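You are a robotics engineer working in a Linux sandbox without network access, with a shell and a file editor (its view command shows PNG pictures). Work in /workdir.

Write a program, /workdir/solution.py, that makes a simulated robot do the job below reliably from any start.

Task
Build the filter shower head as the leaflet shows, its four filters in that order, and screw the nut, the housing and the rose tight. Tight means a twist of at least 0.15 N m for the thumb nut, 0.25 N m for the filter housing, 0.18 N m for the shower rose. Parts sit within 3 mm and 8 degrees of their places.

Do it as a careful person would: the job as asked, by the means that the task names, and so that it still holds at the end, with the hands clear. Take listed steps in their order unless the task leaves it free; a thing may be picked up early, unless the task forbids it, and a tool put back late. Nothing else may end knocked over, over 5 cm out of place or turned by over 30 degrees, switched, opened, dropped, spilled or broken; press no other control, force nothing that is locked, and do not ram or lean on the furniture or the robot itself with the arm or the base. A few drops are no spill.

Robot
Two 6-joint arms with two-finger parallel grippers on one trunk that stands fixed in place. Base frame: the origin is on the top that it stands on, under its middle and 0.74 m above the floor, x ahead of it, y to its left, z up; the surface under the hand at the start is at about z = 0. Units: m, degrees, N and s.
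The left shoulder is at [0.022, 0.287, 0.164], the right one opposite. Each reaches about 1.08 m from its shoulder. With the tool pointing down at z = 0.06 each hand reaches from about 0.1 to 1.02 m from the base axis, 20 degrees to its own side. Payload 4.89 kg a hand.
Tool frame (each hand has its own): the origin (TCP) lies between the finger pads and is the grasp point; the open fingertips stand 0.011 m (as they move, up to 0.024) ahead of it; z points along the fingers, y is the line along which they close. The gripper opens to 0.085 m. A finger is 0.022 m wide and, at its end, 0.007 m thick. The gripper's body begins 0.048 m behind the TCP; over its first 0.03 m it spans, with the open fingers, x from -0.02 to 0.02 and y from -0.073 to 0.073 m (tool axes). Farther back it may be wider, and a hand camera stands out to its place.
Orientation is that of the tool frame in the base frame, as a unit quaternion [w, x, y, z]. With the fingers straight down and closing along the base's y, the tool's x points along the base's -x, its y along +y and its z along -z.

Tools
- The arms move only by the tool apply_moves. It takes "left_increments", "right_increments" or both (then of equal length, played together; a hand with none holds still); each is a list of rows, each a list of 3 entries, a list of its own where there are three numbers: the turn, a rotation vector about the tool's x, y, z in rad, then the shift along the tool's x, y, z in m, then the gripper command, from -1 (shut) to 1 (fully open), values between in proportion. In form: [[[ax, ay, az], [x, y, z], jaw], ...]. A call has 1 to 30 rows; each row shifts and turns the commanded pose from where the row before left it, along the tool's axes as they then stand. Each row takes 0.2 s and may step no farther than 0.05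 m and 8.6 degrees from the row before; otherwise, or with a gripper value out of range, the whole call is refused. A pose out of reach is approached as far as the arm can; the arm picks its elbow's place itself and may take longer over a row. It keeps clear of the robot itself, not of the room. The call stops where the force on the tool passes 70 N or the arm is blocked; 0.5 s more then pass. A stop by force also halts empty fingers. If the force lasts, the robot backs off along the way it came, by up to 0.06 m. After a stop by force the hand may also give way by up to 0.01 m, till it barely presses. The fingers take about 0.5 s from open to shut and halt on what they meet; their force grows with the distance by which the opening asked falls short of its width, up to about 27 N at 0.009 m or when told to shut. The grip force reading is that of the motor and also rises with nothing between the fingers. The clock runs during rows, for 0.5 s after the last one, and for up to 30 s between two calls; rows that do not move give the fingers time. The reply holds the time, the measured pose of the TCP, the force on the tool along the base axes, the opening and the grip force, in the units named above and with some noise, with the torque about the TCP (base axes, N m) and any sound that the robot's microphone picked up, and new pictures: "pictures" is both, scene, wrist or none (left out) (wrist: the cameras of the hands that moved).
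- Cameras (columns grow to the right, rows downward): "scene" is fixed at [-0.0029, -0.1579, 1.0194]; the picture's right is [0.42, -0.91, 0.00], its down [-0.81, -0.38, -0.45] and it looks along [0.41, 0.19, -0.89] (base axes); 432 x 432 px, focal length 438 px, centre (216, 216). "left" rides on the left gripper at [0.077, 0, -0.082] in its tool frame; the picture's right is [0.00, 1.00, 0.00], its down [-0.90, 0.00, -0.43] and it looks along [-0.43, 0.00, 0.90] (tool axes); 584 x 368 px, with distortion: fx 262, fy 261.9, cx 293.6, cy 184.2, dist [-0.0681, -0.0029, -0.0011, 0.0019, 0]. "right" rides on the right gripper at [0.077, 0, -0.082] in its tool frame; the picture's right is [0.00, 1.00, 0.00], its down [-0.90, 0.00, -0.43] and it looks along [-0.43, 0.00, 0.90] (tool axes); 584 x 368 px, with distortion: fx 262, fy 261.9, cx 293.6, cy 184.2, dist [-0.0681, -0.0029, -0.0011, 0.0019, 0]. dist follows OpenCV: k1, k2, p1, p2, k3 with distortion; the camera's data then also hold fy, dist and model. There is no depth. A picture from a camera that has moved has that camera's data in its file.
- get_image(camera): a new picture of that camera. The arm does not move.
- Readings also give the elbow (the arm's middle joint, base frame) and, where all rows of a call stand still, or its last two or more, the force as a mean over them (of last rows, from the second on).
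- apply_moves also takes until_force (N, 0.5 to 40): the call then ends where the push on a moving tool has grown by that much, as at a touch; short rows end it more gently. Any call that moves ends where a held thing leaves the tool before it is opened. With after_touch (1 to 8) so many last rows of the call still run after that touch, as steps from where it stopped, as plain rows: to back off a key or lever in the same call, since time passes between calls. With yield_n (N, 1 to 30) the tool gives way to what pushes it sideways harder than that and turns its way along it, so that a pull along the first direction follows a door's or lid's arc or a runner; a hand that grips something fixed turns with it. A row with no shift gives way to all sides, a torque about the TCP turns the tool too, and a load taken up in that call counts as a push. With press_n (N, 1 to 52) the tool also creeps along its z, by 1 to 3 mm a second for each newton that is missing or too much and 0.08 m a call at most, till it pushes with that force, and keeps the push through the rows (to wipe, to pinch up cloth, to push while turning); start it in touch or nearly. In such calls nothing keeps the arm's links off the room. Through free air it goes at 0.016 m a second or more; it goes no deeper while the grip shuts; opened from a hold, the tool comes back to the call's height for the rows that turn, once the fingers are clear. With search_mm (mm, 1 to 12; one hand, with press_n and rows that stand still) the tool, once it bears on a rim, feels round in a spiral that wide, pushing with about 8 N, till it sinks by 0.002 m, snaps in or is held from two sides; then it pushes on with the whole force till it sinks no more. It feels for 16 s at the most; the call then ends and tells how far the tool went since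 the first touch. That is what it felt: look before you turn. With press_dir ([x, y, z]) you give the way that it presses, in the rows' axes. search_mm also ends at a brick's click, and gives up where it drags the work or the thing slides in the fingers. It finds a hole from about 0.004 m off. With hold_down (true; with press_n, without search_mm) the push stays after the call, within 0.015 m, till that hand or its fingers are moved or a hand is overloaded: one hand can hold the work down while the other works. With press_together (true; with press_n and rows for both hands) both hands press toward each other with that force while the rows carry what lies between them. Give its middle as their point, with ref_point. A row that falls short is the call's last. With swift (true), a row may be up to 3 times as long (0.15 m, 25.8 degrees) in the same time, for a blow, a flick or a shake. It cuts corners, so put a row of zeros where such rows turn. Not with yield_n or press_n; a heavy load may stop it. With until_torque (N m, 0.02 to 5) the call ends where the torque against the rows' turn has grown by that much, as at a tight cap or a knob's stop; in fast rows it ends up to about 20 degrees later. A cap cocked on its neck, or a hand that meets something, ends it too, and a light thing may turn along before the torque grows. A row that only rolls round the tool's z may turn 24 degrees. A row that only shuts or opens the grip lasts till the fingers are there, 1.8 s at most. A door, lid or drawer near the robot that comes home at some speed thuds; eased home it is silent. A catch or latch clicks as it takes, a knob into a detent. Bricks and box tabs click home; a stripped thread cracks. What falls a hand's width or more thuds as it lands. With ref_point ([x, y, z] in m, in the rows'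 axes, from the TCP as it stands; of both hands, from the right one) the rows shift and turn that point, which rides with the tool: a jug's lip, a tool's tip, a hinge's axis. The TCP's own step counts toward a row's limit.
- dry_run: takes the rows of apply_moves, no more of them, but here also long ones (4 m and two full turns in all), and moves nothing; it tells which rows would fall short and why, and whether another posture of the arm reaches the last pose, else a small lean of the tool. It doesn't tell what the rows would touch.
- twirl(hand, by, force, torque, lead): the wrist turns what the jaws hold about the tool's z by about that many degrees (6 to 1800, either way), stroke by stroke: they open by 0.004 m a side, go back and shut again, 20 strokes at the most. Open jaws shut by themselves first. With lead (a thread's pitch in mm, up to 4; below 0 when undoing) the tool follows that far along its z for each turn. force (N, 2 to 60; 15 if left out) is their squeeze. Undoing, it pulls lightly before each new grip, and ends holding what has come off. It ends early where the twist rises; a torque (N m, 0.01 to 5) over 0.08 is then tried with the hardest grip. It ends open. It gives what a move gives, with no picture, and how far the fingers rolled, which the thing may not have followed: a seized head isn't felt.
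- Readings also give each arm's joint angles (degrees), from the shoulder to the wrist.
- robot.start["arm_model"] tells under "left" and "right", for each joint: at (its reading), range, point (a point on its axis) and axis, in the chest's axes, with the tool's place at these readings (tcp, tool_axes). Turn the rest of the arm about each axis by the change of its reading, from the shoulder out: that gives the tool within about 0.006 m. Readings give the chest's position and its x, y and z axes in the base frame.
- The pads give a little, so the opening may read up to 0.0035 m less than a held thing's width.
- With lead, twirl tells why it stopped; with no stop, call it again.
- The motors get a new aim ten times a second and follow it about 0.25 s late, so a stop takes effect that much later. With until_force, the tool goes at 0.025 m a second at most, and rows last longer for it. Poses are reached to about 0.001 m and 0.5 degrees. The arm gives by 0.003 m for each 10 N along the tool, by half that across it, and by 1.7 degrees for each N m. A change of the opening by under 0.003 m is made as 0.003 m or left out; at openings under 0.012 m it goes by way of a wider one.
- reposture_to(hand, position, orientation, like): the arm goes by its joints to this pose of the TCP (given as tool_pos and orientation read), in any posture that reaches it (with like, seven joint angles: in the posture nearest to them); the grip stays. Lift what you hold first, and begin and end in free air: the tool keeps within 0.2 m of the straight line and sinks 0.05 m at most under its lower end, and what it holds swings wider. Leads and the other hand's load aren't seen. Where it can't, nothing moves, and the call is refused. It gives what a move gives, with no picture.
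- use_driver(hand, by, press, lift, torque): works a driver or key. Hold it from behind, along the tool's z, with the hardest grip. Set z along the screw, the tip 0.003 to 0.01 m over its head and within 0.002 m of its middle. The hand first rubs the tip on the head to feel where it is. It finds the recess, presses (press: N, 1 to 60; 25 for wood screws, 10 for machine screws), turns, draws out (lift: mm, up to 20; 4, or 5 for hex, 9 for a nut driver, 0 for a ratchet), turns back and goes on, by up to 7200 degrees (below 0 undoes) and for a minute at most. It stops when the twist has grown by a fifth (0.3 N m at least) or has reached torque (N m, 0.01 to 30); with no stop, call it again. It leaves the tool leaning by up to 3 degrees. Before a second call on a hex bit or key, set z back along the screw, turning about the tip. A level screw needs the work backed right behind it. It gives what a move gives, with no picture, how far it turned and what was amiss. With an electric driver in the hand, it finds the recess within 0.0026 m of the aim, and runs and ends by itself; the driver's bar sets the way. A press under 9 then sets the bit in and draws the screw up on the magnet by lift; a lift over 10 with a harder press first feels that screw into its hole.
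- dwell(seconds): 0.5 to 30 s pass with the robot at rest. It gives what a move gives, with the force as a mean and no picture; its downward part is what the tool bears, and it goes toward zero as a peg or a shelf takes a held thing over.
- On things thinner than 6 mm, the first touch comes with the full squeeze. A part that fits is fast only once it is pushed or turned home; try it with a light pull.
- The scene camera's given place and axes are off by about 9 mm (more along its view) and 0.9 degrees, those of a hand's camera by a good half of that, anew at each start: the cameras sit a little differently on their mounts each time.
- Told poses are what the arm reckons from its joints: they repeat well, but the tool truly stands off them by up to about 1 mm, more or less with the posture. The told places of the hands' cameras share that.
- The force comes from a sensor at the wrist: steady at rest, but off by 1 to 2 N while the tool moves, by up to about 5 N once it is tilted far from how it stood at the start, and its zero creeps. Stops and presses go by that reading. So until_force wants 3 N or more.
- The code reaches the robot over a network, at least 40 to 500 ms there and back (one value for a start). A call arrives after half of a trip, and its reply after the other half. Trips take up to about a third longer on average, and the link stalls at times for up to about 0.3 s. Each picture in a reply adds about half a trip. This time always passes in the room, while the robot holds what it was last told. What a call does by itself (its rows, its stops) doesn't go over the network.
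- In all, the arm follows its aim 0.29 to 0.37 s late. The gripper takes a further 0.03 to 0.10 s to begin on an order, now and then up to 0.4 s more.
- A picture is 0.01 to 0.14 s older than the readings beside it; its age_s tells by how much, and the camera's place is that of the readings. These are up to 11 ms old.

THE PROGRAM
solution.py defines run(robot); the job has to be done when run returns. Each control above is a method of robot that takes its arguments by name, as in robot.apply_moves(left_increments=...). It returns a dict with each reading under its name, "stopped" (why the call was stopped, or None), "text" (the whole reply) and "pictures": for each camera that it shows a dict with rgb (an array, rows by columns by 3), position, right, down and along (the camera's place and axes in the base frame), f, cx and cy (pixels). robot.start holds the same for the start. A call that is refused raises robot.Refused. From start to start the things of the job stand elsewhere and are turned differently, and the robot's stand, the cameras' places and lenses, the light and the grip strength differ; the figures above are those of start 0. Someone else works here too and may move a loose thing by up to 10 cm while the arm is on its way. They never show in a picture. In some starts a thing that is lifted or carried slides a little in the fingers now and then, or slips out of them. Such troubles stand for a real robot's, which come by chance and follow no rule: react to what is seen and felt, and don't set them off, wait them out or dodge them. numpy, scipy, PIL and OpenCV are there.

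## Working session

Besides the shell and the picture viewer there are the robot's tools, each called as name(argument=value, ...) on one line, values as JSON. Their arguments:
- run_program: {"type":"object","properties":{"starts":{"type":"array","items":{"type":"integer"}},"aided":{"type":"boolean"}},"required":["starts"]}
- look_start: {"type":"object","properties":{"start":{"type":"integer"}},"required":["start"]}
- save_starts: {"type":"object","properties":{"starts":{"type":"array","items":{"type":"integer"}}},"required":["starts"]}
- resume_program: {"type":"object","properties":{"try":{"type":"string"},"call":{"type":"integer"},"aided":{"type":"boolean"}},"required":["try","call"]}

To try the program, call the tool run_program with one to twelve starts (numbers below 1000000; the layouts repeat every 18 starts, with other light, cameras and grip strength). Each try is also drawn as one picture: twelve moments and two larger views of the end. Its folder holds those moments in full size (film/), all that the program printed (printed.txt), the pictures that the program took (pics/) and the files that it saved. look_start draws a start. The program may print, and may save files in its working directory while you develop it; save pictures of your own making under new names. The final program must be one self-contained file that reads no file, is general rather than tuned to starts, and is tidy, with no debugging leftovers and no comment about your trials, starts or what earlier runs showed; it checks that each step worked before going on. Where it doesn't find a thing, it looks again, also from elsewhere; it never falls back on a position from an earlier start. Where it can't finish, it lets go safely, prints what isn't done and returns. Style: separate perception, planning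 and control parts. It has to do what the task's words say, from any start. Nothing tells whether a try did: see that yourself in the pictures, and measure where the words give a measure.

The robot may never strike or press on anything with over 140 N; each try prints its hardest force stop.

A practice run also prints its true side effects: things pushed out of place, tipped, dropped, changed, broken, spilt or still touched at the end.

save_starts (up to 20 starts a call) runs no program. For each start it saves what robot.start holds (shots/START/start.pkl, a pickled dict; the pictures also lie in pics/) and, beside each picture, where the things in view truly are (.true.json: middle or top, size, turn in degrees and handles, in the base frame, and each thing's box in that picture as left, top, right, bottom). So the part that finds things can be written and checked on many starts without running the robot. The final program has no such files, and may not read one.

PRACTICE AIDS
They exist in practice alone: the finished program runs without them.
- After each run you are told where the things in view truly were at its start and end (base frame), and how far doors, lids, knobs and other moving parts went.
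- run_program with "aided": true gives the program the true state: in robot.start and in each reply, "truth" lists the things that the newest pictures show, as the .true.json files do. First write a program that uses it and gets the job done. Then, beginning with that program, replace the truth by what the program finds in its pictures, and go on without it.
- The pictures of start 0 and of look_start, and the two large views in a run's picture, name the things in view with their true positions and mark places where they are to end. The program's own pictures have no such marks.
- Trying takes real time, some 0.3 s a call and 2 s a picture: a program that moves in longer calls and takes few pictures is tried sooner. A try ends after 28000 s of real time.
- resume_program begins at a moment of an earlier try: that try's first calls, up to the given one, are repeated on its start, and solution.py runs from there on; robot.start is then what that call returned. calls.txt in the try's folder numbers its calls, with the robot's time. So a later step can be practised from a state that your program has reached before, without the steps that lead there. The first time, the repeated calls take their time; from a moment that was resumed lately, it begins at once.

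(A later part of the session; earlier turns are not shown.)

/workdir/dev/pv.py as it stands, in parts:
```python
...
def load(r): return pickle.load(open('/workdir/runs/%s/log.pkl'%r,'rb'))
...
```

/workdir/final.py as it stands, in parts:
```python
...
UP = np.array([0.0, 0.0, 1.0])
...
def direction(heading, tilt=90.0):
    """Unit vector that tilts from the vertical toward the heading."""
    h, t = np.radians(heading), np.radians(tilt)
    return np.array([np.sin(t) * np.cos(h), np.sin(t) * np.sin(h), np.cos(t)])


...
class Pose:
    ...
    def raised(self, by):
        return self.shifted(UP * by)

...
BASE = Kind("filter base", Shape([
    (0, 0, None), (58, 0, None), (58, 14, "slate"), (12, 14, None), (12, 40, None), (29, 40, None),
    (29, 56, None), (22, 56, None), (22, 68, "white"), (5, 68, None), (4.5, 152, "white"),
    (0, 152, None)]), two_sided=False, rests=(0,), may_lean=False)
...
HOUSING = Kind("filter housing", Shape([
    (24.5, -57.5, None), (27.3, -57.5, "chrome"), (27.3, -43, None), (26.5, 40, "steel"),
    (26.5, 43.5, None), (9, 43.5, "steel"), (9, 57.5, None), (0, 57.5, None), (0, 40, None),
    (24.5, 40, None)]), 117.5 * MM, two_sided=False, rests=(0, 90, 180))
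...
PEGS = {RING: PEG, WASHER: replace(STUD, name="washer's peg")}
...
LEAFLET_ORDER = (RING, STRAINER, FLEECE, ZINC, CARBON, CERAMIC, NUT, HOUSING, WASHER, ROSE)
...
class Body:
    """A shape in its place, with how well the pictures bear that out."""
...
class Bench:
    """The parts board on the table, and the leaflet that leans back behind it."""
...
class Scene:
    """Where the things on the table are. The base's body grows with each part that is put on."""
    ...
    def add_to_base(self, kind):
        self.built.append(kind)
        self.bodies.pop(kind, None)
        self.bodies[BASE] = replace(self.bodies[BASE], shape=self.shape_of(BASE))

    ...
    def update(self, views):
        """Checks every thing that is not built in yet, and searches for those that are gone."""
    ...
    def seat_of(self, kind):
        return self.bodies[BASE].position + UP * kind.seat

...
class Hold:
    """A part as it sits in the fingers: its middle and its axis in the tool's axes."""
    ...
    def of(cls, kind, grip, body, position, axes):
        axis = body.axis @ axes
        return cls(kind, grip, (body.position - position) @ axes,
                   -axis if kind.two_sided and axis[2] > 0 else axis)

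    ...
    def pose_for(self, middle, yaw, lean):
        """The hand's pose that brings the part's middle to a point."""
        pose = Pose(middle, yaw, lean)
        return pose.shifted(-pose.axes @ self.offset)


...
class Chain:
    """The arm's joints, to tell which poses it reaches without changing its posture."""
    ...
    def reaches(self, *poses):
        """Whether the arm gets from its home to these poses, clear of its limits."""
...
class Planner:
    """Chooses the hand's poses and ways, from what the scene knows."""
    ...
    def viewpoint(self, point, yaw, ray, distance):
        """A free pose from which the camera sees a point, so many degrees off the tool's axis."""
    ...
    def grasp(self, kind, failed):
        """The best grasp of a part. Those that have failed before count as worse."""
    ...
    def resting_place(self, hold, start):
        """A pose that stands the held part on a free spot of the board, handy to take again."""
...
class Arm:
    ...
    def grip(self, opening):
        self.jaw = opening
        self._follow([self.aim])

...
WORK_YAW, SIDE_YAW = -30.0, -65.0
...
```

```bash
            self.scene.update(views)
            if BASE in self.scene.bodies and (kind in self.scene.bodies or self.inspect(kind)):
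                return
        raise Setback("it was not found")

    def locate_base(self, view):
        if not self.scene.recheck([view], BASE):
            raise Setback("the base is not where it was")

    def inspect(self, kind):
        """Looks at the base from the side. Returns whether the part is on it."""
        target = self.scene.seat_of(kind) + UP * (kind.shape.top if kind is not HOUSING else 0)
        self.arm.grip(WIDE)
        view = self.look_from(self.planner.viewpoint(target, SIDE_YAW, 40, 0.2))
        self.locate_base(view)
        return self.scene.find_on_base([view], kind)

    def check_hold(self, view):
        """Measures how the part sits in the fingers. Returns the view without it."""
        hold = self.hold
        body = find_in_hand(view, hold.body_at(view.tool_position, view.tool_axes))
        if body.match < 0.7 * hold.kind.least_match:
            raise Setback("it is not seen in the fingers")
        self.hold = Hold.of(hold.kind, hold.grip, body, view.tool_position, view.tool_axes)
        return view.without(body.slices())

    # Handling --------------------------------------------------------------------------

    def approach(self, kind):
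        """Brings the hand before a part and takes a last look at it. Returns the grasp."""
        scene, planner = self.scene, self.planner
        body = scene.bodies[kind]
        views = [self.look_from(planner.viewpoint(body.position, -45, 15, 0.24))]
        for _ in range(4):
            if not scene.recheck(views[-1:], kind) and not scene.search(views[-1:], kind):
                raise Setback("it is not where it was")
            scene.recheck(views[-2:], kind)
            scene.check_neighbours(views[-1:], kind)
            grasp = planner.grasp(kind, self.failed_grasps)
            before = grasp.pose.backed(planner.STANDOFF)
            distance, angle = before.gap(self.arm.aim)
            if len(views) > 1 and distance < 8 * MM and angle < 10:
                return grasp
            self.arm.grip(max(grasp.opening, 0.06))
            views.append(self.look_from(before))
        return grasp

    def close_on(self, grip):
        """Shuts the fingers on a part, and checks that they met it."""
        arm = self.arm
        if grip.gentle:
            for opening in grip.width - np.arange(0.4, 3, 0.4) * MM:
                arm.grip(opening)
                arm.rest()
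                if arm.squeeze > 0.6:
                    break
                arm.grip(grip.width + 5 * MM)
            else:
                raise Setback("the fingers met nothing")
        if grip.hold is not None:
            arm.grip(grip.hold)
            if abs(arm.opening - grip.width) > 3.5 * MM:
                raise Setback("the fingers did not close on it")

    def pick(self, kind):
        arm = self.arm
        grasp = self.approach(kind)
        grip, pose = grasp.grip, grasp.pose
        self.failed_grasps.append(grasp)
        self.travel(pose.backed(self.planner.STANDOFF))
        arm.grip(grasp.opening)
        near = pose.backed(grasp.depth + 12 * MM)
        stopped = arm.feel(near.position - arm.aim.position, 5, 4 * MM)
        if not stopped:
            arm.settle(near)
            stopped = arm.feel(pose.position - near.position, 4, 2 * MM)
        if stopped:
            if np.linalg.norm(arm.position - pose.position) > 3 * MM:
                arm.move(arm.aim.backed(30 * MM), speed=0.05)
                raise Setback("something is in the fingers' way")
            arm.move(arm.aim.backed(MM))
        try:
            self.close_on(grip)
        except Setback:
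            self.let_go(grasp.opening)
            raise
        hold = Hold.of(kind, grip, self.scene.bodies.pop(kind), arm.position, arm.axes)
        self.hold = replace(hold, offset=hold.offset * [1, 0, 1], axis=unit(hold.axis * [1, 0, 1]))
        arm.move(arm.aim.raised(12 * MM), speed=0.02)
        self.check_hold(self.look())
        self.failed_grasps.pop()

    def let_go(self, opening, back=40 * MM):
        self.hold = None
        self.arm.grip(opening)
        self.arm.move(self.arm.aim.backed(back), speed=0.08)

    def put_down(self):
        """Stands the held part on a free spot of the board."""
        arm, hold = self.arm, self.hold
        pose = self.planner.resting_place(hold, arm.aim)
        self.travel(pose.raised(15 * MM))
        arm.feel(-UP * 15 * MM, 3, 2 * MM)
        body = hold.body_at(arm.position, arm.axes)
        self.let_go(hold.grip.approaches[0])
        self.scene.bodies[hold.kind] = replace(body, position=body.position
                                               + UP * (BOARD_TOP - body.lowest))

    def line_up(self):
        """Measures the base and the held part in one picture."""
        base, kind = self.scene.bodies[BASE], self.hold.kind
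        top = base.position + UP * base.shape.top
        pose = self.planner.viewpoint(top, WORK_YAW, 20, 0.17)
        if kind is HOUSING:
            pose = self.planner.viewpoint(top, WORK_YAW, 10, 0.2).shifted(
                direction(WORK_YAW - 90) * 0.07)
        self.locate_base(self.check_hold(self.look_from(pose)))

    def put_on(self):
        """Lowers the held part over the base and lets go of it. Returns whether it did."""
        arm, scene = self.arm, self.scene
        kind = self.hold.kind
        for attempt in range(3):
            self.line_up()
            hold, base = self.hold, scene.bodies[BASE]
            if not hold.fit_to_put_on:
                return False
            seated = hold.pose_for(scene.seat_of(kind), SIDE_YAW if hold.lean > 45 else WORK_YAW,
                                   hold.lean)
            entry = seated.raised(base.shape.top - kind.shape.bottom - kind.seat)
            self.travel(entry.raised(20 * MM))
            arm.settle(entry.raised(4 * MM))
            if self.lower(hold, entry, seated, feel_round=attempt > 0):
                self.let_go(hold.grip.approaches[0], 70 * MM if hold.lean > 45 else 30 * MM)
                return True
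            arm.move(entry.raised(10 * MM), speed=0.05)
        raise Setback("it does not go onto the base")

    def lower(self, hold, entry, seated, feel_round):
        """Lowers a part from just over the base's top. Returns whether it went down far enough."""
        arm, thread = self.arm, THREADS.get(hold.kind)
        goal = seated.raised(thread.length - 3 * MM) if thread else self.planner.release_pose(hold, seated)
        enough = goal.position[2] + (7 * MM if thread else 4 * MM)
        inside = max(entry.position[2] - 5 * MM, goal.position[2])
        touched = arm.feel(UP * (inside - arm.aim.position[2]), 3, MM)
        if not touched and inside > goal.position[2]:
            touched = arm.feel(UP * (goal.position[2] - inside), 5, 2.5 * MM)
        if touched and arm.position[2] > enough and feel_round:
            arm.feel_for_hole()
        return arm.position[2] < enough

    def centre_ring(self):
        """Nudges a ring that hangs askew on the boss to the middle, so that it drops."""
        arm = self.arm
        for yaw in (-50, 40):
            pose = Pose(self.scene.seat_of(RING) + UP * 6 * MM, yaw, 35).backed(13 * MM)
            arm.grip(WIDE)
            self.travel(pose.raised(30 * MM))
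            if not arm.feel(-UP * 30 * MM, 4, 3 * MM):
                arm.grip(56.5 * MM)
                arm.grip(WIDE)
            arm.move(pose.raised(30 * MM), speed=0.05)
            if not self.inspect(RING) or self.scene.is_seated(RING):
                return

    def screw_down(self, kind):
        """Screws a part down stroke by stroke, until it takes the torque."""
        arm, thread = self.arm, THREADS[kind]
        grip, seat = thread.grip, self.scene.seat_of(kind)
        rise = float(np.clip(self.scene.bodies[kind].position[2] - seat[2], 0, thread.length))
        seated = Pose(seat + UP * (grip.height - grip.depths[1] + fingertip(grip.width)))
        arm.grip(grip.approaches[0])
        self.travel(seated.raised(rise + 40 * MM))
        first_yaw = arm.aim.yaw + arm.joints[-1] + 160
        if arm.feel(-UP * 40 * MM, 4, 3 * MM):
            arm.move(arm.aim.raised(40 * MM))
            raise Setback("something is in the fingers' way")
        for stroke in range(int(thread.length / thread.pitch * 360 / 280) + 4):
            arm.roll(arm.aim.yaw - first_yaw)
            arm.settle(replace(seated.raised(rise), yaw=first_yaw), 0.5 * MM)
            slack = arm.twist()
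            self.close_on(grip)
            push = {} if stroke else {"press_n": 4}
            if arm.roll(280, thread.pitch, 12, until_torque=0.4 * thread.torque, **push):
                if self.tighten(thread, slack):
                    self.tight.add(kind)
                    break
            rise = max(0.0, rise - thread.pitch * (first_yaw - arm.aim.yaw) / 360)
            arm.grip(grip.width + 9 * MM)
        self.let_go(grip.width + 12 * MM)

    def tighten(self, thread, slack):
        """Turns on in small steps. Returns whether the thread came to bear its torque."""
        arm = self.arm
        while arm.joints[-1] < 168:
            arm.roll(2.5, thread.pitch)
            if arm.twist() - slack > thread.torque:
                return True
        return False

    # The order of work -----------------------------------------------------------------

    def advance(self, kind):
        """Takes the next step with a part. Returns whether the part is built in."""
        scene = self.scene
        if kind not in scene.bodies:
            raise Setback("it is not in sight")
        if scene.is_on_base(kind):
            if scene.is_seated(kind) and (kind not in THREADS or kind in self.tight):
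                return True
            if kind is RING:
                self.centre_ring()
                return False
            if kind in THREADS and tilt_of(scene.bodies[kind].axis) < 12:
                self.screw_down(kind)
                self.inspect(kind)
                return False
        self.tight.discard(kind)
        self.pick(kind)
        if self.hold.fit_to_put_on and self.put_on():
            self.inspect(kind)
        else:
            self.put_down()
        return False

    def free_hand(self):
        """Puts down what the hand still holds."""
        try:
            if self.hold:
                self.put_down()
        except Dropped:
            self.hold = None

    def build_in(self, kind):
        self.failed_grasps, trouble = [], None
        for _ in range(self.STEPS_PER_PART):
            try:
                if trouble:
                    self.free_hand()
                    self.survey(kind)
                    trouble = None
                if self.advance(kind):
                    self.scene.add_to_base(kind)
                    return
            except Setback as setback:
                print(f"{kind.name}: {setback}")
                trouble = setback
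                if isinstance(setback, Dropped):
                    self.hold = None
        raise Setback(f"the {kind.name} could not be built in")

    def stand_back(self):
        """Lets go safely and takes the hand away from the work."""
        self.free_hand()
        self.arm.grip(WIDE)
        self.travel(SURVEY[0])


def run(robot):
    job = Job(robot)
    try:
        job.get_ready()
        for kind in LEAFLET_ORDER:
            job.build_in(kind)
    except Setback as setback:
        print(f"Stopped: {setback}")
    try:
        job.stand_back()
    except Setback as setback:
        print(f"The hand could not be cleared: {setback}")
    undone = [kind.name for kind in LEAFLET_ORDER if kind not in job.scene.built]
    print(f"Not built in: {', '.join(undone)}" if undone else "The shower head is built and tight.")
E
python3 - <<'E'
p='/workdir/src/s4_control.py'; s=open(p).read()
s=s.replace('''    def picture(self):''','''    def twist(self):
        """The torque about the vertical with which the work resists a clockwise turn."""
        self.rest()
        return float(self.moment[2])

    def picture(self):''')
open(p,'w').write(s)
E
cat > dev/devtail.py <<'E'


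# ---- dev logging
import pickle,time,os,traceback
LOG=[]; TRACE=open('trace.txt','w'); CTX={'tag':''}; STOP_AFTER=None
def tr(*a): print(*a,file=TRACE,flush=True)
def f1(v,k=1000): return '['+' '.join('%.1f'%(x*k) for x in v)+']'
class Spy:
    def __init__(s,robot): s.r=robot; s.start=robot.start; s.Refused=robot.Refused; s.n=0; s.truth={}; s.t=0; s.last=None
    def apply_moves(s,**k):
        r=s.r.apply_moves(**k); s.n+=1; s.t=r['time']; s.last=r
        if r.get('pictures'): s.truth={t['name']:t for t in r.pop('truth',None) or []}
        o={a:b for a,b in k.items() if 'incre' not in a and a!='pictures'}
        if r['stopped'] or 'search_mm' in o: tr('    stop#%d'%s.n,o,(r['stopped'] or '')[:70],f1(r['right_tool_pos']),r['right_force'],r['right_moment'],{a:b for a,b in r.items() if not a.startswith(('left','right','chest','text','time','stopped','pict','truth'))})
        for l in r['text'].split('\n'):
            if 'sound' in l or 'heard' in l: tr('    SOUND#%d'%s.n,l)
        return r
def tb(name):
    t=SPY.truth.get(name); return 'T%s t%d'%(f1(t['centre']),t['tilt']) if t else 'T?'
def fb(b): return '%s t%.0f m%.2f'%(f1(b.position),tilt_of(b.axis),b.match) if b else None
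def wrapm(cls,name,post=None,pre=False):
    f=getattr(cls,name)
    def g(self,*a,**k):
        old=CTX['tag']
        if cls is Job and name!='look': CTX['tag']=name
        if pre: tr('%s #%d t%.0f'%(name,SPY.n,SPY.t),*[x.name for x in a if isinstance(x,Kind)])
        try: r=f(self,*a,**k)
        except Setback as e:
            if pre: tr('  !!',name,'#%d'%SPY.n,e)
            raise
        finally: tag=CTX['tag']; CTX['tag']=old
        if post: post(self,r,*a)
        return r
    setattr(cls,name,g)
def _look(j,v):
    P=dict(j.arm.reply['pictures']['right']); h=j.hold
    LOG.append(dict(tag=CTX['tag'],n=SPY.n,P=P,p=v.tool_position,R=v.tool_axes,w=v.opening,truth=SPY.truth,mount=j.scene.camera.mount.copy(),built=[k.name for k in j.scene.built],
        bodies={k.name:(b.position,b.axis,b.match) for k,b in j.scene.bodies.items()},hold=h and (h.kind.name,h.offset,h.axis)))
wrapm(Job,'look',_look)
wrapm(Job,'get_ready',lambda j,r:tr(' mount',f1(j.scene.camera.mount),*['\n  %s %s %s'%(k.name,fb(b),'') for k,b in j.scene.bodies.items()]),True)
wrapm(Job,'survey',lambda j,r,k:tr('  found',fb(j.scene.bodies.get(k)),tb(k.name)),True)
wrapm(Job,'inspect',lambda j,r,k:tr('  inspect L%d'%(len(LOG)-1),fb(j.scene.bodies.get(k)),tb(k.name),'base',fb(j.scene.bodies[BASE]),tb('filter base')))
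wrapm(Job,'approach',lambda j,g,k:tr('  approach L%d'%(len(LOG)-1),fb(j.scene.bodies.get(k)),tb(k.name),'grip%d yaw%.0f lean%.0f open%.0f depth%.1f'%(GRIPS[k].index(g.grip),g.pose.yaw,g.pose.lean,g.opening*1000,g.depth*1000)))
def _ch(j,r,v):
    t=SPY.truth.get(j.hold.kind.name)
    tr('  hold L%d'%(len(LOG)-1),f1(j.hold.offset),'lean%.1f side%.1f m%.2f'%(j.hold.lean,np.degrees(j.hold.axis[1]),CTX['m']),t and 'T'+f1((np.array(t['centre'])-v.tool_position)@v.tool_axes)+' t%d'%t['tilt'],'w%.1f g%.1f'%(j.arm.opening*1000,j.arm.squeeze))
wrapm(Job,'check_hold',_ch)
_fih=find_in_hand
def find_in_hand(v,b):
    r=_fih(v,b); CTX['m']=r.match; return r
wrapm(Job,'line_up',lambda j,r:tr('  base',fb(j.scene.bodies[BASE]),tb('filter base')))
wrapm(Job,'lower',lambda j,r,h,e,s,*a:tr('  lower',r,'below entry %.1f over seat %.1f'%((e.position[2]-j.arm.position[2])*1000,(j.arm.position[2]-s.position[2])*1000),j.arm.force))
for n in ('pick','put_on','put_down','centre_ring','screw_down'): wrapm(Job,n,None,True)
wrapm(Arm,'twist',lambda a,r:tr('    twist %.3f yaw%.1f z%.1f F%s'%(r,a.aim.yaw,a.position[2]*1000,a.force)))
_run=run
def run(robot):
    global SPY
    SPY=Spy(robot); t0=time.process_time()
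    try: _run(SPY)
    except Exception: print(traceback.format_exc()[-900:])
    finally: print('calls',SPY.n,'pics',len(LOG),'t%.0f'%SPY.t,'cpu%.0f'%(time.process_time()-t0)); pickle.dump(LOG,open('log.pkl','wb'))
E
cat > dev/build.sh <<'E'
#!/bin/bash
cd /workdir; cat src/s0_head.py src/s1_shapes.py src/s2_view.py src/s2_match.py src/s2_scene.py src/s3_plan.py src/s4_control.py src/s5_job.py > final.py
if [ "$1" = final ]; then cp final.py solution.py; else cat final.py dev/devtail.py $1 > solution.py; fi
python3 -m pyflakes final.py 2>/dev/null; python3 -m py_compile solution.py
E
chmod +x dev/build.sh; dev/build.sh; wc -l final.py
```

```text
1646 final.py
```

```bash
cd /workdir; wc -l src/*; cat > dev/tp.py <<'E'
# planner on the 18 layouts (truth from shots)
import pickle,time,json,glob
exec(open('/workdir/final.py').read())
np.set_printoptions(precision=3,suppress=True)
KINDS={k.name:k for k in LEAFLET_ORDER+(BASE,)}
from scipy.spatial.transform import Rotation as Rot
for n in range(18):
    s=pickle.load(open('/workdir/shots/%d/start.pkl'%n,'rb')); T={}
    for f in glob.glob('/workdir/shots/%d/pics/*.true.json'%n):
        j=json.load(open(f)); j=j if isinstance(j,list) else [v for v in j.values() if isinstance(v,list)][0]
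        T.update({t['name']:t for t in j})
    if n==0: print(T['filter housing'])
    S=Scene(); c=T['shower parts board']['centre']; l=T['shower head leaflet']['centre']
    S.bench=Bench(np.array(c[:2]),np.eye(2),np.array([0.13,0.34]),l[0]-0.096,(l[1]-0.21,l[1]+0.21))
    for name,k in KINDS.items():
        if name not in T: print('missing',name); continue
        t=T[name]; p=np.array(t['centre']); a=UP
        if k is BASE: p[2]=0.012
        if t['tilt']>3: a=direction(0 if k.two_sided else -90,t['tilt'])
        if k is HOUSING: a=direction(t['yaw'],90)
        S.bodies[k]=Body(k.shape,p,a)
        if k in PEGS: S.bodies[PEGS[k]]=Body(PEGS[k].shape,p*[1,1,0]+UP*0.018)
    P=Planner(S,Chain(s,'right')); o=[]; t0=time.time()
    for k in LEAFLET_ORDER:
        if k not in S.bodies: continue
        try:
            g=P.grasp(k,[]); b=S.bodies[k]; h=Hold.of(k,g.grip,b,g.pose.position,g.pose.axes)
            v=P.viewpoint(b.position,-45,15,0.24); ok=P.chain.reaches(v)
            del S.bodies[k]; x=''
            if not h.fit_to_put_on: r=P.resting_place(h,g.pose); x='>%d'%(np.linalg.norm(r.position-g.pose.position)*1000)
            else:
                e=h.pose_for(S.seat_of(k),SIDE_YAW if h.lean>45 else WORK_YAW,h.lean)
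                if not P.chain.reaches(e.raised(0.11),e): x='UNREACH'
            if not P.chain.reaches(P.viewpoint(S.seat_of(k),SIDE_YAW,40,0.2)): x+='NOINSP'
            o.append('%d/%d/%.0f%s%s%s'%(g.pose.yaw,g.pose.lean,g.depth*1000,'' if g.opening==g.grip.approaches[0] else 'n',x,'' if ok else 'NOVIEW'))
        except Setback as e: o.append('FAIL '+str(e)[:12])
        S.add_to_base(k)
    print(n,' '.join(o),'%.0fs'%(time.time()-t0))
E
python3 dev/tp.py
```

```text
  122 src/s0_head.py
  213 src/s1_shapes.py
   90 src/s2_match.py
  299 src/s2_scene.py
  143 src/s2_view.py
  295 src/s3_plan.py
  135 src/s4_control.py
  349 src/s5_job.py
 1646 total
{'name': 'filter housing', 'centre': [0.452, -0.249, 0.039], 'size': [0.054, 0.054, 0.115], 'yaw': 21.0, 'tilt': 90, 'foot_top_z': [0.012, 0.066], 'box': [6, 13, 85, 104]}
0 -11/0/10>83 -11/0/2 -11/0/6 33/0/6 -11/0/6 -11/0/6 -11/0/3 21/30/15>90 -11/0/9 -11/0/19 6s
1 -33/0/10>174 -56/0/2 -33/0/6 -11/0/6 -11/0/6 -11/0/6 -11/0/3 -56/0/14 -11/0/9 -11/0/19 6s
2 -11/0/10>85 -11/0/2 -11/0/6 56/0/6 -11/0/6 -11/0/6 -11/0/3 28/0/14 -11/0/9 -11/0/19 5s
3 -11/0/10>77 11/0/2 -11/0/6 -11/0/6 -11/0/6 -11/0/6 -11/0/3 27/0/14 -11/0/9 -90/58/19 5s
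missing thumb nut
missing washer
4 -11/0/10>80 -11/0/2 -11/0/6 -11/0/6 -11/0/6 -11/0/6 -133/0/14 -11/0/19 4s
5 -11/0/10>78 -11/0/2 -11/0/6 -11/0/6 -11/0/6 -11/0/6 -11/0/3 143/0/14 -11/0/9 -11/0/19 5s
6 -11/0/10>76 56/0/2 -33/0/6 33/0/6 -11/0/6 -11/0/6 -11/0/3 178/0/14 -11/0/9 -11/0/19 6s
7 -11/0/10>76 -11/0/2 -11/0/6 -11/0/6 -11/0/6 -11/0/6 11/0/3 6/0/14 -11/0/9 -11/0/19 5s
missing washer
8 11/0/10>77 -11/0/2 -11/0/6 -11/0/6 11/0/6 0/30/7 -11/0/3 2/0/14 -11/0/19 4s
9 -11/0/10>77 -11/0/2 0/30/8 11/0/6 -11/0/6 -11/0/6 -11/0/3 189/0/14>14 -11/0/9 -11/0/19 5s
10 -11/0/10>126 -33/0/2 -11/0/6 -11/0/6 -11/0/6 -11/0/6 -11/0/3 1/0/14 -11/0/9 -11/0/19 5s
missing washer
11 -11/0/10>76 -11/0/2 -11/0/6 -11/0/6 -11/0/6 -11/0/6 -11/0/3 108/0/14 -11/0/19 4s
12 -11/0/10>76 33/0/2 -11/0/6 -11/0/6 -11/0/6 -11/0/6 -11/0/3 82/0/14 -11/0/9 -11/0/19 5sTraceback (most recent call last):
  File "/workdir/dev/tp.py", line 13, in <module>
    S=Scene(); c=T['shower parts board']['centre']; l=T['shower head leaflet']['centre']
                 ~^^^^^^^^^^^^^^^^^^^^^^
KeyError: 'shower parts board'
```

run_program(starts=[126], aided=true)

```text
start 126: the program ran to its end; ended at 2642 s after 1105 calls; force stops 0; side effects: none; picture: runs/031_start126/film.png
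truly, at the start (base frame, m): sealing ring middle [0.295, 0.08, 0.023], turned -90.0 degrees; strainer middle [0.405, 0.119, 0.016], turned -13.0 degrees; fleece filter middle [0.399, 0.204, 0.02], turned 95.0 degrees; zinc filter middle [0.441, -0.073, 0.02], turned 170.0 degrees; carbon filter middle [0.295, 0.209, 0.02], turned 116.0 degrees; ceramic filter middle [0.502, 0.242, 0.02], turned 54.0 degrees; washer middle [0.295, -0.275, 0.023], turned -90.0 degrees; thumb nut middle [0.342, -0.217, 0.018], turned 5.0 degrees; filter housing middle [0.452, -0.249, 0.039], turned 21.0 degrees; shower rose middle [0.465, -0.354, 0.033], turned 40.0 degrees; shower head leaflet middle [0.651, -0.108, 0.133], turned -89.0 degrees; shower parts board middle [0.375, -0.06, 0.012], turned -90.0 degrees; filter base middle [0.325, -0.06, 0.088], turned -90.0 degrees
truly, at the end (base frame, m): sealing ring middle [0.323, -0.061, 0.07], turned -113.0 degrees; strainer middle [0.323, -0.06, 0.084], turned -56.0 degrees; fleece filter middle [0.323, -0.061, 0.096], turned 57.0 degrees; zinc filter middle [0.323, -0.06, 0.112], turned 83.0 degrees; carbon filter middle [0.323, -0.061, 0.128], turned 71.0 degrees; ceramic filter middle [0.323, -0.061, 0.144], turned -17.0 degrees; washer middle [0.294, -0.275, 0.023], turned -90.0 degrees; thumb nut middle [0.323, -0.061, 0.157], turned -50.0 degrees; filter housing middle [0.323, -0.061, 0.135], turned -107.0 degrees; shower rose middle [0.464, -0.354, 0.033], turned 40.0 degrees; filter base middle [0.323, -0.061, 0.088], turned -97.0 degrees; shower head leaflet middle [0.651, -0.108, 0.133], turned -89.0 degrees; shower parts board middle [0.375, -0.06, 0.012], turned -90.0 degrees
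strainer: it does not go onto the base
filter housing: the base is not where it was
filter housing: it was not found
filter housing: it was not found
filter housing: it was not found
filter housing: it was not found
filter housing: it was not found
filter housing: it was not found
filter housing: it was not found
filter housing: it was not found
filter housing: it was not found
filter housing: it was not found
filter housing: it was not found
filter housing: it was not found
filter housing: it was not found
filter housing: it was not found
Stopped: the filter housing could not be built in
Not built in: filter housing, washer, shower rose
calls 1105 pics 208 t2642 cpu811
```

```bash
cd /workdir; cut -c1-210 runs/031_start126/trace.txt | grep -v "^survey\|!! survey" | head -150
```

```text
get_ready #0 t0
 mount [5.4 -3.1 -8.6 -1.5 -1.5 -1.5] 
  filter base [324.1 -59.5 12.0] t0 m0.50  
  thumb nut [340.9 -216.1 17.5] t0 m0.69  
  washer [294.2 -274.4 23.0] t0 m0.75  
  washer's peg [294.2 -274.4 18.0] t0 m0.00  
  ceramic filter [503.9 243.1 21.6] t19 m0.45  
  zinc filter [440.3 -73.0 20.0] t0 m0.45  
  carbon filter [294.3 209.8 20.0] t0 m0.45  
  sealing ring [294.5 80.3 23.0] t0 m0.60  
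  ring's peg [294.5 80.3 18.0] t0 m0.00  
  fleece filter [398.4 204.5 20.0] t0 m0.64  
  strainer [404.3 119.1 16.0] t0 m0.62  
  spare stud [404.0 -304.5 18.0] t0 m0.32  
  shower rose [463.9 -353.1 33.0] t0 m0.56  
  filter housing [450.6 -249.3 39.3] t90 m0.34 
pick #21 t47 sealing ring
  approach L11 [294.1 80.5 23.0] t0 m0.72 T[295.0 80.0 23.0] t0 grip1 yaw-11 lean0 open65 depth9.8
  hold L12 [-5.3 -0.3 24.8] lean0.5 side-0.8 m0.38 T[-1.7 -0.0 14.9] t0 w55.5 g0.6
put_down #42 t110
pick #46 t119 sealing ring
  approach L16 [293.6 80.5 23.0] t0 m0.65 T[295.0 80.0 23.0] t0 grip1 yaw-11 lean0 open65 depth9.8
  hold L17 [-0.1 0.4 20.6] lean3.2 side0.5 m0.45 T[-1.0 -0.4 22.3] t0 w55.3 g0.0
put_down #75 t165
pick #79 t174 sealing ring
  approach L20 [293.3 81.2 23.0] t0 m0.59 T[294.0 80.0 23.0] t0 grip1 yaw-34 lean0 open65 depth9.8
  hold L21 [-1.4 -0.1 14.1] lean1.1 side0.3 m0.39 T[-1.5 0.7 11.5] t0 w55.5 g1.1
put_down #104 t215
    stop#106 {'until_force': 3} stopped in row 8 (right hand): the force on the tool changed by as muc [359.1 121.4 32.2] [0.1, 1.1, 1.0] [-0.04, -0.05, 0.0] {}
pick #108 t224 sealing ring
  approach L23 [358.9 121.4 14.0] t0 m0.76 T[360.0 121.0 14.0] t0 grip0 yaw-11 lean0 open16 depth0.8
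  hold L24 [-0.2 0.3 26.3] lean1.9 side-0.7 m0.37 T[-0.3 -0.3 22.9] t0 w30.7 g0.0
put_on #124 t248
  hold L25 [-0.9 -0.2 26.3] lean2.0 side-0.7 m0.31 T[-0.1 0.1 22.4] t0 w30.7 g0.1
  base [324.4 -59.7 12.0] t0 m0.61 T[325.0 -60.0 88.0] t0
  lower True below entry 48.2 over seat 47.8 [0.2 0.3 0.1]
  inspect L26 [322.2 -58.7 74.9] t21 m0.46 T[323.0 -57.0 77.0] t16 base [324.3 -59.9 12.0] t0 m0.32 T[325.0 -60.0 88.0] t0
centre_ring #138 t274
  inspect L27 [323.6 -57.9 70.9] t3 m0.27 T[325.0 -61.0 70.0] t0 base [324.8 -60.6 12.0] t0 m0.45 T[325.0 -60.0 88.0] t0
  inspect L28 [323.7 -57.7 70.1] t5 m0.27 T[325.0 -60.0 70.0] t0 base [324.7 -60.1 12.0] t0 m0.42 T[325.0 -60.0 88.0] t0
pick #156 t308 strainer
  approach L30 [400.9 29.6 16.0] t0 m0.63 T[402.0 29.0 16.0] t0 grip0 yaw-11 lean0 open52 depth2.5
  hold L31 [0.5 0.3 20.0] lean0.0 side-0.0 m0.61 T[-1.0 0.5 19.9] t0 w40.0 g23.1
put_on #172 t339
  hold L32 [-2.3 -0.3 23.4] lean2.8 side-0.8 m0.60 T[-0.5 0.3 20.1] t0 w40.0 g23.3
  base [324.4 -60.0 12.0] t0 m0.60 T[325.0 -60.0 88.0] t0
    stop#180 {'until_force': 3} stopped in row 10 (right hand): the force on the tool changed by as mu [323.6 -59.0 187.5] [0.7, -0.1, 0.3] [-0.05, -0.03, 0.01] {}
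  lower False below entry 4.0 over seat 80.0 [ 0.7 -0.1  0.3]
  hold L33 [-2.3 -0.3 23.4] lean3.0 side-0.8 m0.56 T[-1.2 -0.1 20.2] t0 w40.0 g23.1
  base [324.3 -59.8 12.0] t0 m0.59 T[325.0 -60.0 88.0] t0
    stop#188 {'until_force': 5} stopped in row 4 (right hand): the force on the tool changed by as muc [323.8 -58.4 185.0] [0.1, -0.9, 0.4] [-0.05, -0.05, -0.01] {}
    stop#189 {'press_n': 5, 'search_mm': 3}  [325.1 -59.5 124.7] [-0.1, -0.5, 0.6] [0.01, -0.08, 0.0] {'the right tool went since the first touch': [0.0018, -0.0009, -0.0604]}
  lower False below entry 66.8 over seat 17.2 [-0.1 -0.5  0.6]
  hold L34 [-2.3 -0.5 21.9] lean14.9 side0.4 m0.53 T[-0.8 0.1 20.2] t13 w40.0 g23.3
  base [324.2 -59.7 12.0] t0 m0.60 T[325.0 -60.0 88.0] t0
    stop#199 {'until_force': 5} stopped in row 6 (right hand): the force on the tool changed by as muc [327.8 -61.0 176.6] [0.7, -1.4, -1.3] [0.18, 0.03, -0.04] {}
    stop#200 {'press_n': 5, 'search_mm': 3}  [326.7 -61.0 127.5] [1.0, -1.0, 0.2] [0.11, -0.02, -0.01] {'the right tool went since the first touch': [-0.0011, -0.0001, -0.0476]}
  lower False below entry 62.3 over seat 21.7 [ 1.  -1.   0.2]
  !! put_on #201 it does not go onto the base
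put_down #201 t405
  found [419.1 1.3 16.0] t0 m0.62 T[420.0 1.0 16.0] t0
pick #212 t427 strainer
  approach L39 [419.2 1.0 16.0] t0 m0.63 T[420.0 1.0 16.0] t0 grip0 yaw-11 lean0 open52 depth2.5
  hold L40 [-2.2 -0.0 23.4] lean2.2 side0.7 m0.60 T[-0.7 0.2 20.1] t0 w38.7 g19.7
put_on #226 t457
  hold L41 [-1.8 -0.6 23.4] lean2.4 side0.7 m0.55 T[-0.6 -0.2 20.3] t1 w38.7 g19.3
  base [323.6 -59.5 12.0] t0 m0.60 T[325.0 -60.0 88.0] t0
    stop#234 {'until_force': 5} stopped in row 3 (right hand): the force on the tool changed by as muc [323.9 -59.2 185.8] [-0.2, 0.2, 0.4] [-0.02, -0.07, -0.01] {}
  lower False below entry 5.6 over seat 78.4 [-0.2  0.2  0.4]
  hold L42 [-2.3 -0.6 23.4] lean5.5 side0.7 m0.58 T[-0.9 -0.3 20.2] t3 w38.7 g18.9
  base [323.7 -59.6 12.0] t0 m0.60 T[325.0 -60.0 88.0] t0
    stop#244 {'until_force': 5} stopped in row 5 (right hand): the force on the tool changed by as muc [325.0 -60.0 179.6] [0.3, -0.5, -0.2] [0.03, -0.07, 0.0] {}
    stop#245 {'press_n': 5, 'search_mm': 3}  [324.4 -59.6 117.9] [0.2, 0.1, 0.7] [-0.03, -0.03, -0.01] {'the right tool went since the first touch': [-0.0005, 0.0002, -0.0574]}
  lower True below entry 73.6 over seat 10.4 [0.2 0.1 0.7]
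  inspect L43 [323.6 -58.5 83.4] t0 m0.35 T[324.0 -59.0 84.0] t0 base [324.4 -59.6 12.0] t0 m0.21 T[325.0 -60.0 88.0] t0
pick #250 t503 fleece filter
  approach L45 [398.0 204.6 20.0] t0 m0.73 T[399.0 204.0 20.0] t0 grip0 yaw-11 lean0 open52 depth6.5
  hold L46 [-0.4 0.4 15.9] lean0.5 side-0.0 m0.44 T[-1.0 -0.2 15.8] t0 w38.7 g19.2
put_on #263 t526
  hold L47 [0.0 0.1 15.9] lean-0.3 side0.0 m0.47 T[-1.0 0.3 15.5] t0 w38.7 g19.5
  base [323.4 -59.4 12.0] t0 m0.57 T[325.0 -60.0 88.0] t0
  lower True below entry 70.5 over seat 5.5 [0.  0.6 1. ]
  inspect L48 [324.1 -60.1 96.1] t0 m0.26 T[325.0 -60.0 96.0] t0 base [324.3 -59.6 12.0] t0 m0.26 T[325.0 -60.0 88.0] t0
pick #277 t554 zinc filter
  approach L50 [439.9 -72.7 20.0] t0 m0.59 T[441.0 -73.0 20.0] t0 grip0 yaw34 lean0 open52 depth6.5
  hold L51 [-0.2 0.9 15.1] lean1.6 side0.0 m0.54 T[-0.3 -0.2 14.7] t0 w38.7 g19.7
put_on #293 t581
  hold L52 [0.2 -0.1 15.1] lean0.9 side-0.0 m0.54 T[-0.5 0.3 15.3] t0 w38.7 g20.0
  base [323.6 -59.4 12.0] t0 m0.52 T[325.0 -60.0 88.0] t0
  lower True below entry 59.5 over seat 0.5 [0.  0.7 0.2]
  inspect L53 [323.4 -60.0 110.5] t0 m0.42 T[324.0 -59.0 112.0] t0 base [323.8 -60.1 12.0] t0 m0.24 T[325.0 -60.0 88.0] t0
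pick #305 t606 carbon filter
  approach L55 [294.1 209.3 20.0] t0 m0.62 T[295.0 209.0 20.0] t0 grip0 yaw-11 lean0 open52 depth6.5
  hold L56 [0.0 0.1 15.2] lean1.5 side-0.0 m0.63 T[-0.9 0.6 14.7] t0 w39.5 g24.1
put_on #321 t632
  hold L57 [0.0 -0.4 15.2] lean1.4 side0.0 m0.58 T[-0.7 0.1 14.7] t0 w39.5 g23.2
  base [323.3 -59.4 12.0] t0 m0.52 T[325.0 -60.0 88.0] t0
    stop#330 {'until_force': 3} stopped in row 10 (right hand): the force on the tool changed by as mu [323.7 -58.9 184.7] [0.0, 0.3, 0.6] [-0.07, -0.11, 0.02] {}
  lower False below entry 2.5 over seat 41.5 [0.  0.3 0.6]
  hold L58 [0.0 -0.1 15.2] lean1.5 side0.0 m0.57 T[-0.5 0.1 14.9] t0 w39.5 g23.5
  base [323.3 -59.3 12.0] t0 m0.54 T[325.0 -60.0 88.0] t0
  lower True below entry 41.2 over seat 2.8 [0.  0.4 0.8]
  inspect L59 [323.2 -59.6 127.0] t0 m0.32 T[324.0 -60.0 128.0] t0 base [323.8 -59.9 12.0] t0 m0.27 T[325.0 -60.0 88.0] t0
pick #342 t669 ceramic filter
  approach L62 [501.3 242.1 19.9] t1 m0.61 T[502.0 242.0 20.0] t0 grip0 yaw11 lean0 open52 depth6.2
  hold L63 [0.1 0.5 15.9] lean0.2 side0.0 m0.66 T[-1.1 0.4 15.8] t1 w38.7 g19.2
put_on #359 t699
  hold L64 [-0.1 -0.0 15.9] lean0.5 side-0.0 m0.57 T[-0.1 0.1 15.9] t1 w38.7 g19.6
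  base [323.4 -59.2 12.0] t0 m0.53 T[325.0 -60.0 88.0] t0
    stop#364 {'until_force': 3} stopped in row 10 (right hand): the force on the tool changed by as mu [323.5 -59.3 185.5] [0.6, 1.1, 0.6] [-0.09, -0.06, 0.02] {}
  lower False below entry 2.4 over seat 25.6 [0.6 1.1 0.6]
  hold L65 [0.0 -0.3 15.9] lean0.4 side0.0 m0.57 T[-0.8 0.1 15.4] t1 w38.7 g19.6
  base [323.3 -59.5 12.0] t0 m0.52 T[325.0 -60.0 88.0] t0
  lower True below entry 26.5 over seat 1.5 [-0.2  0.8  0.1]
  inspect L66 [324.1 -59.2 143.0] t0 m0.44 T[325.0 -60.0 144.0] t0 base [323.5 -60.3 12.0] t0 m0.26 T[325.0 -60.0 88.0] t0
pick #379 t735 thumb nut
  approach L68 [340.7 -216.4 17.5] t0 m0.68 T[342.0 -217.0 18.0] t0 grip0 yaw-11 lean0 open42 depth3.0
  hold L69 [-0.1 0.5 21.2] lean0.6 side0.0 m0.50 T[-0.9 -0.1 20.9] t0 w27.5 g23.0
put_on #394 t759
  hold L70 [0.1 -0.1 21.2] lean0.7 side-0.0 m0.51 T[-0.9 0.2 21.1] t0 w27.5 g23.5
  base [323.4 -59.4 12.0] t0 m0.53 T[325.0 -60.0 88.0] t0
    stop#402 {'until_force': 3} stopped in row 10 (right hand): the force on the tool changed by as mu [324.1 -59.1 187.8] [0.5, 0.6, 0.8] [-0.07, -0.03, 0.01] {}
  lower True below entry 2.9 over seat 9.1 [0.5 0.6 0.8]
  inspect L71 [324.0 -59.8 165.4] t0 m0.64 T[324.0 -60.0 166.0] t0 base [323.6 -60.1 12.0] t0 m0.27 T[324.0 -60.0 88.0] t0
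screw_down #407 t780 thumb nut
    twist 0.020 yaw196.5 z185.3 F[-0.3  0.3  0.8]
    twist 0.010 yaw196.5 z185.6 F[-0.3  0.7  0.3]
    twist 0.010 yaw196.5 z185.3 F[-0.4  0.9  0.3]
    twist 0.010 yaw196.5 z182.8 F[-0.5  0.7  0.1]
    twist 0.000 yaw196.5 z183.1 F[0.1 0.8 0.4]
    twist 0.000 yaw196.5 z179.8 F[0.  0.3 0.6]
    twist -0.010 yaw196.5 z180.1 F[-0.4  0.4  0.6]
    twist 0.010 yaw196.5 z178.3 F[-0.3  0.7  0.6]
    stop#465 {'until_torque': 0.09200000000000001} stopped in row 18 (right hand): the torque grew by the amount asked; t [324.2 -60.3 177.6] [-1.2, 0.6, 0.7] [-0.13, -0.11, -0.16] {}
    twist 0.070 yaw-4.1 z177.6 F[0.3 0.5 0.7]
    twist 0.050 yaw-6.6 z177.6 F[-0.5  0.5  1.3]
    twist 0.100 yaw-9.1 z177.6 F[-0.2  0.1  1.1]
    twist 0.120 yaw-11.6 z177.5 F[-0.4  0.4  1.5]
    twist 0.110 yaw-14.1 z177.5 F[-0.6  0.1  0.9]
    twist 0.150 yaw-16.6 z177.5 F[-1.   0.8  0.5]
    twist 0.170 yaw-19.1 z177.5 F[-0.6  0.8  0.6]
    twist 0.190 yaw-21.6 z177.4 F[0.4 2.1 0.7]
    twist 0.150 yaw-24.1 z177.4 F[0.4 2.1 1.1]
    twist 0.130 yaw-26.6 z177.4 F[-0.7  0.9  0.7]
    twist 0.040 yaw-29.1 z177.4 F[-1.3  0.1  2.3]
    twist 0.110 yaw-31.6 z177.3 F[-0.8  1.   0.7]
    twist 0.110 yaw-34.1 z177.3 F[0.2 1.4 0.3]
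    twist 0.090 yaw-36.6 z177.3 F[0.1 0.9 0.5]
    twist -0.010 yaw-39.1 z177.3 F[-0.3  1.4  0.9]
    twist 0.010 yaw-41.6 z177.3 F[-0.6  0.3  1. ]
```

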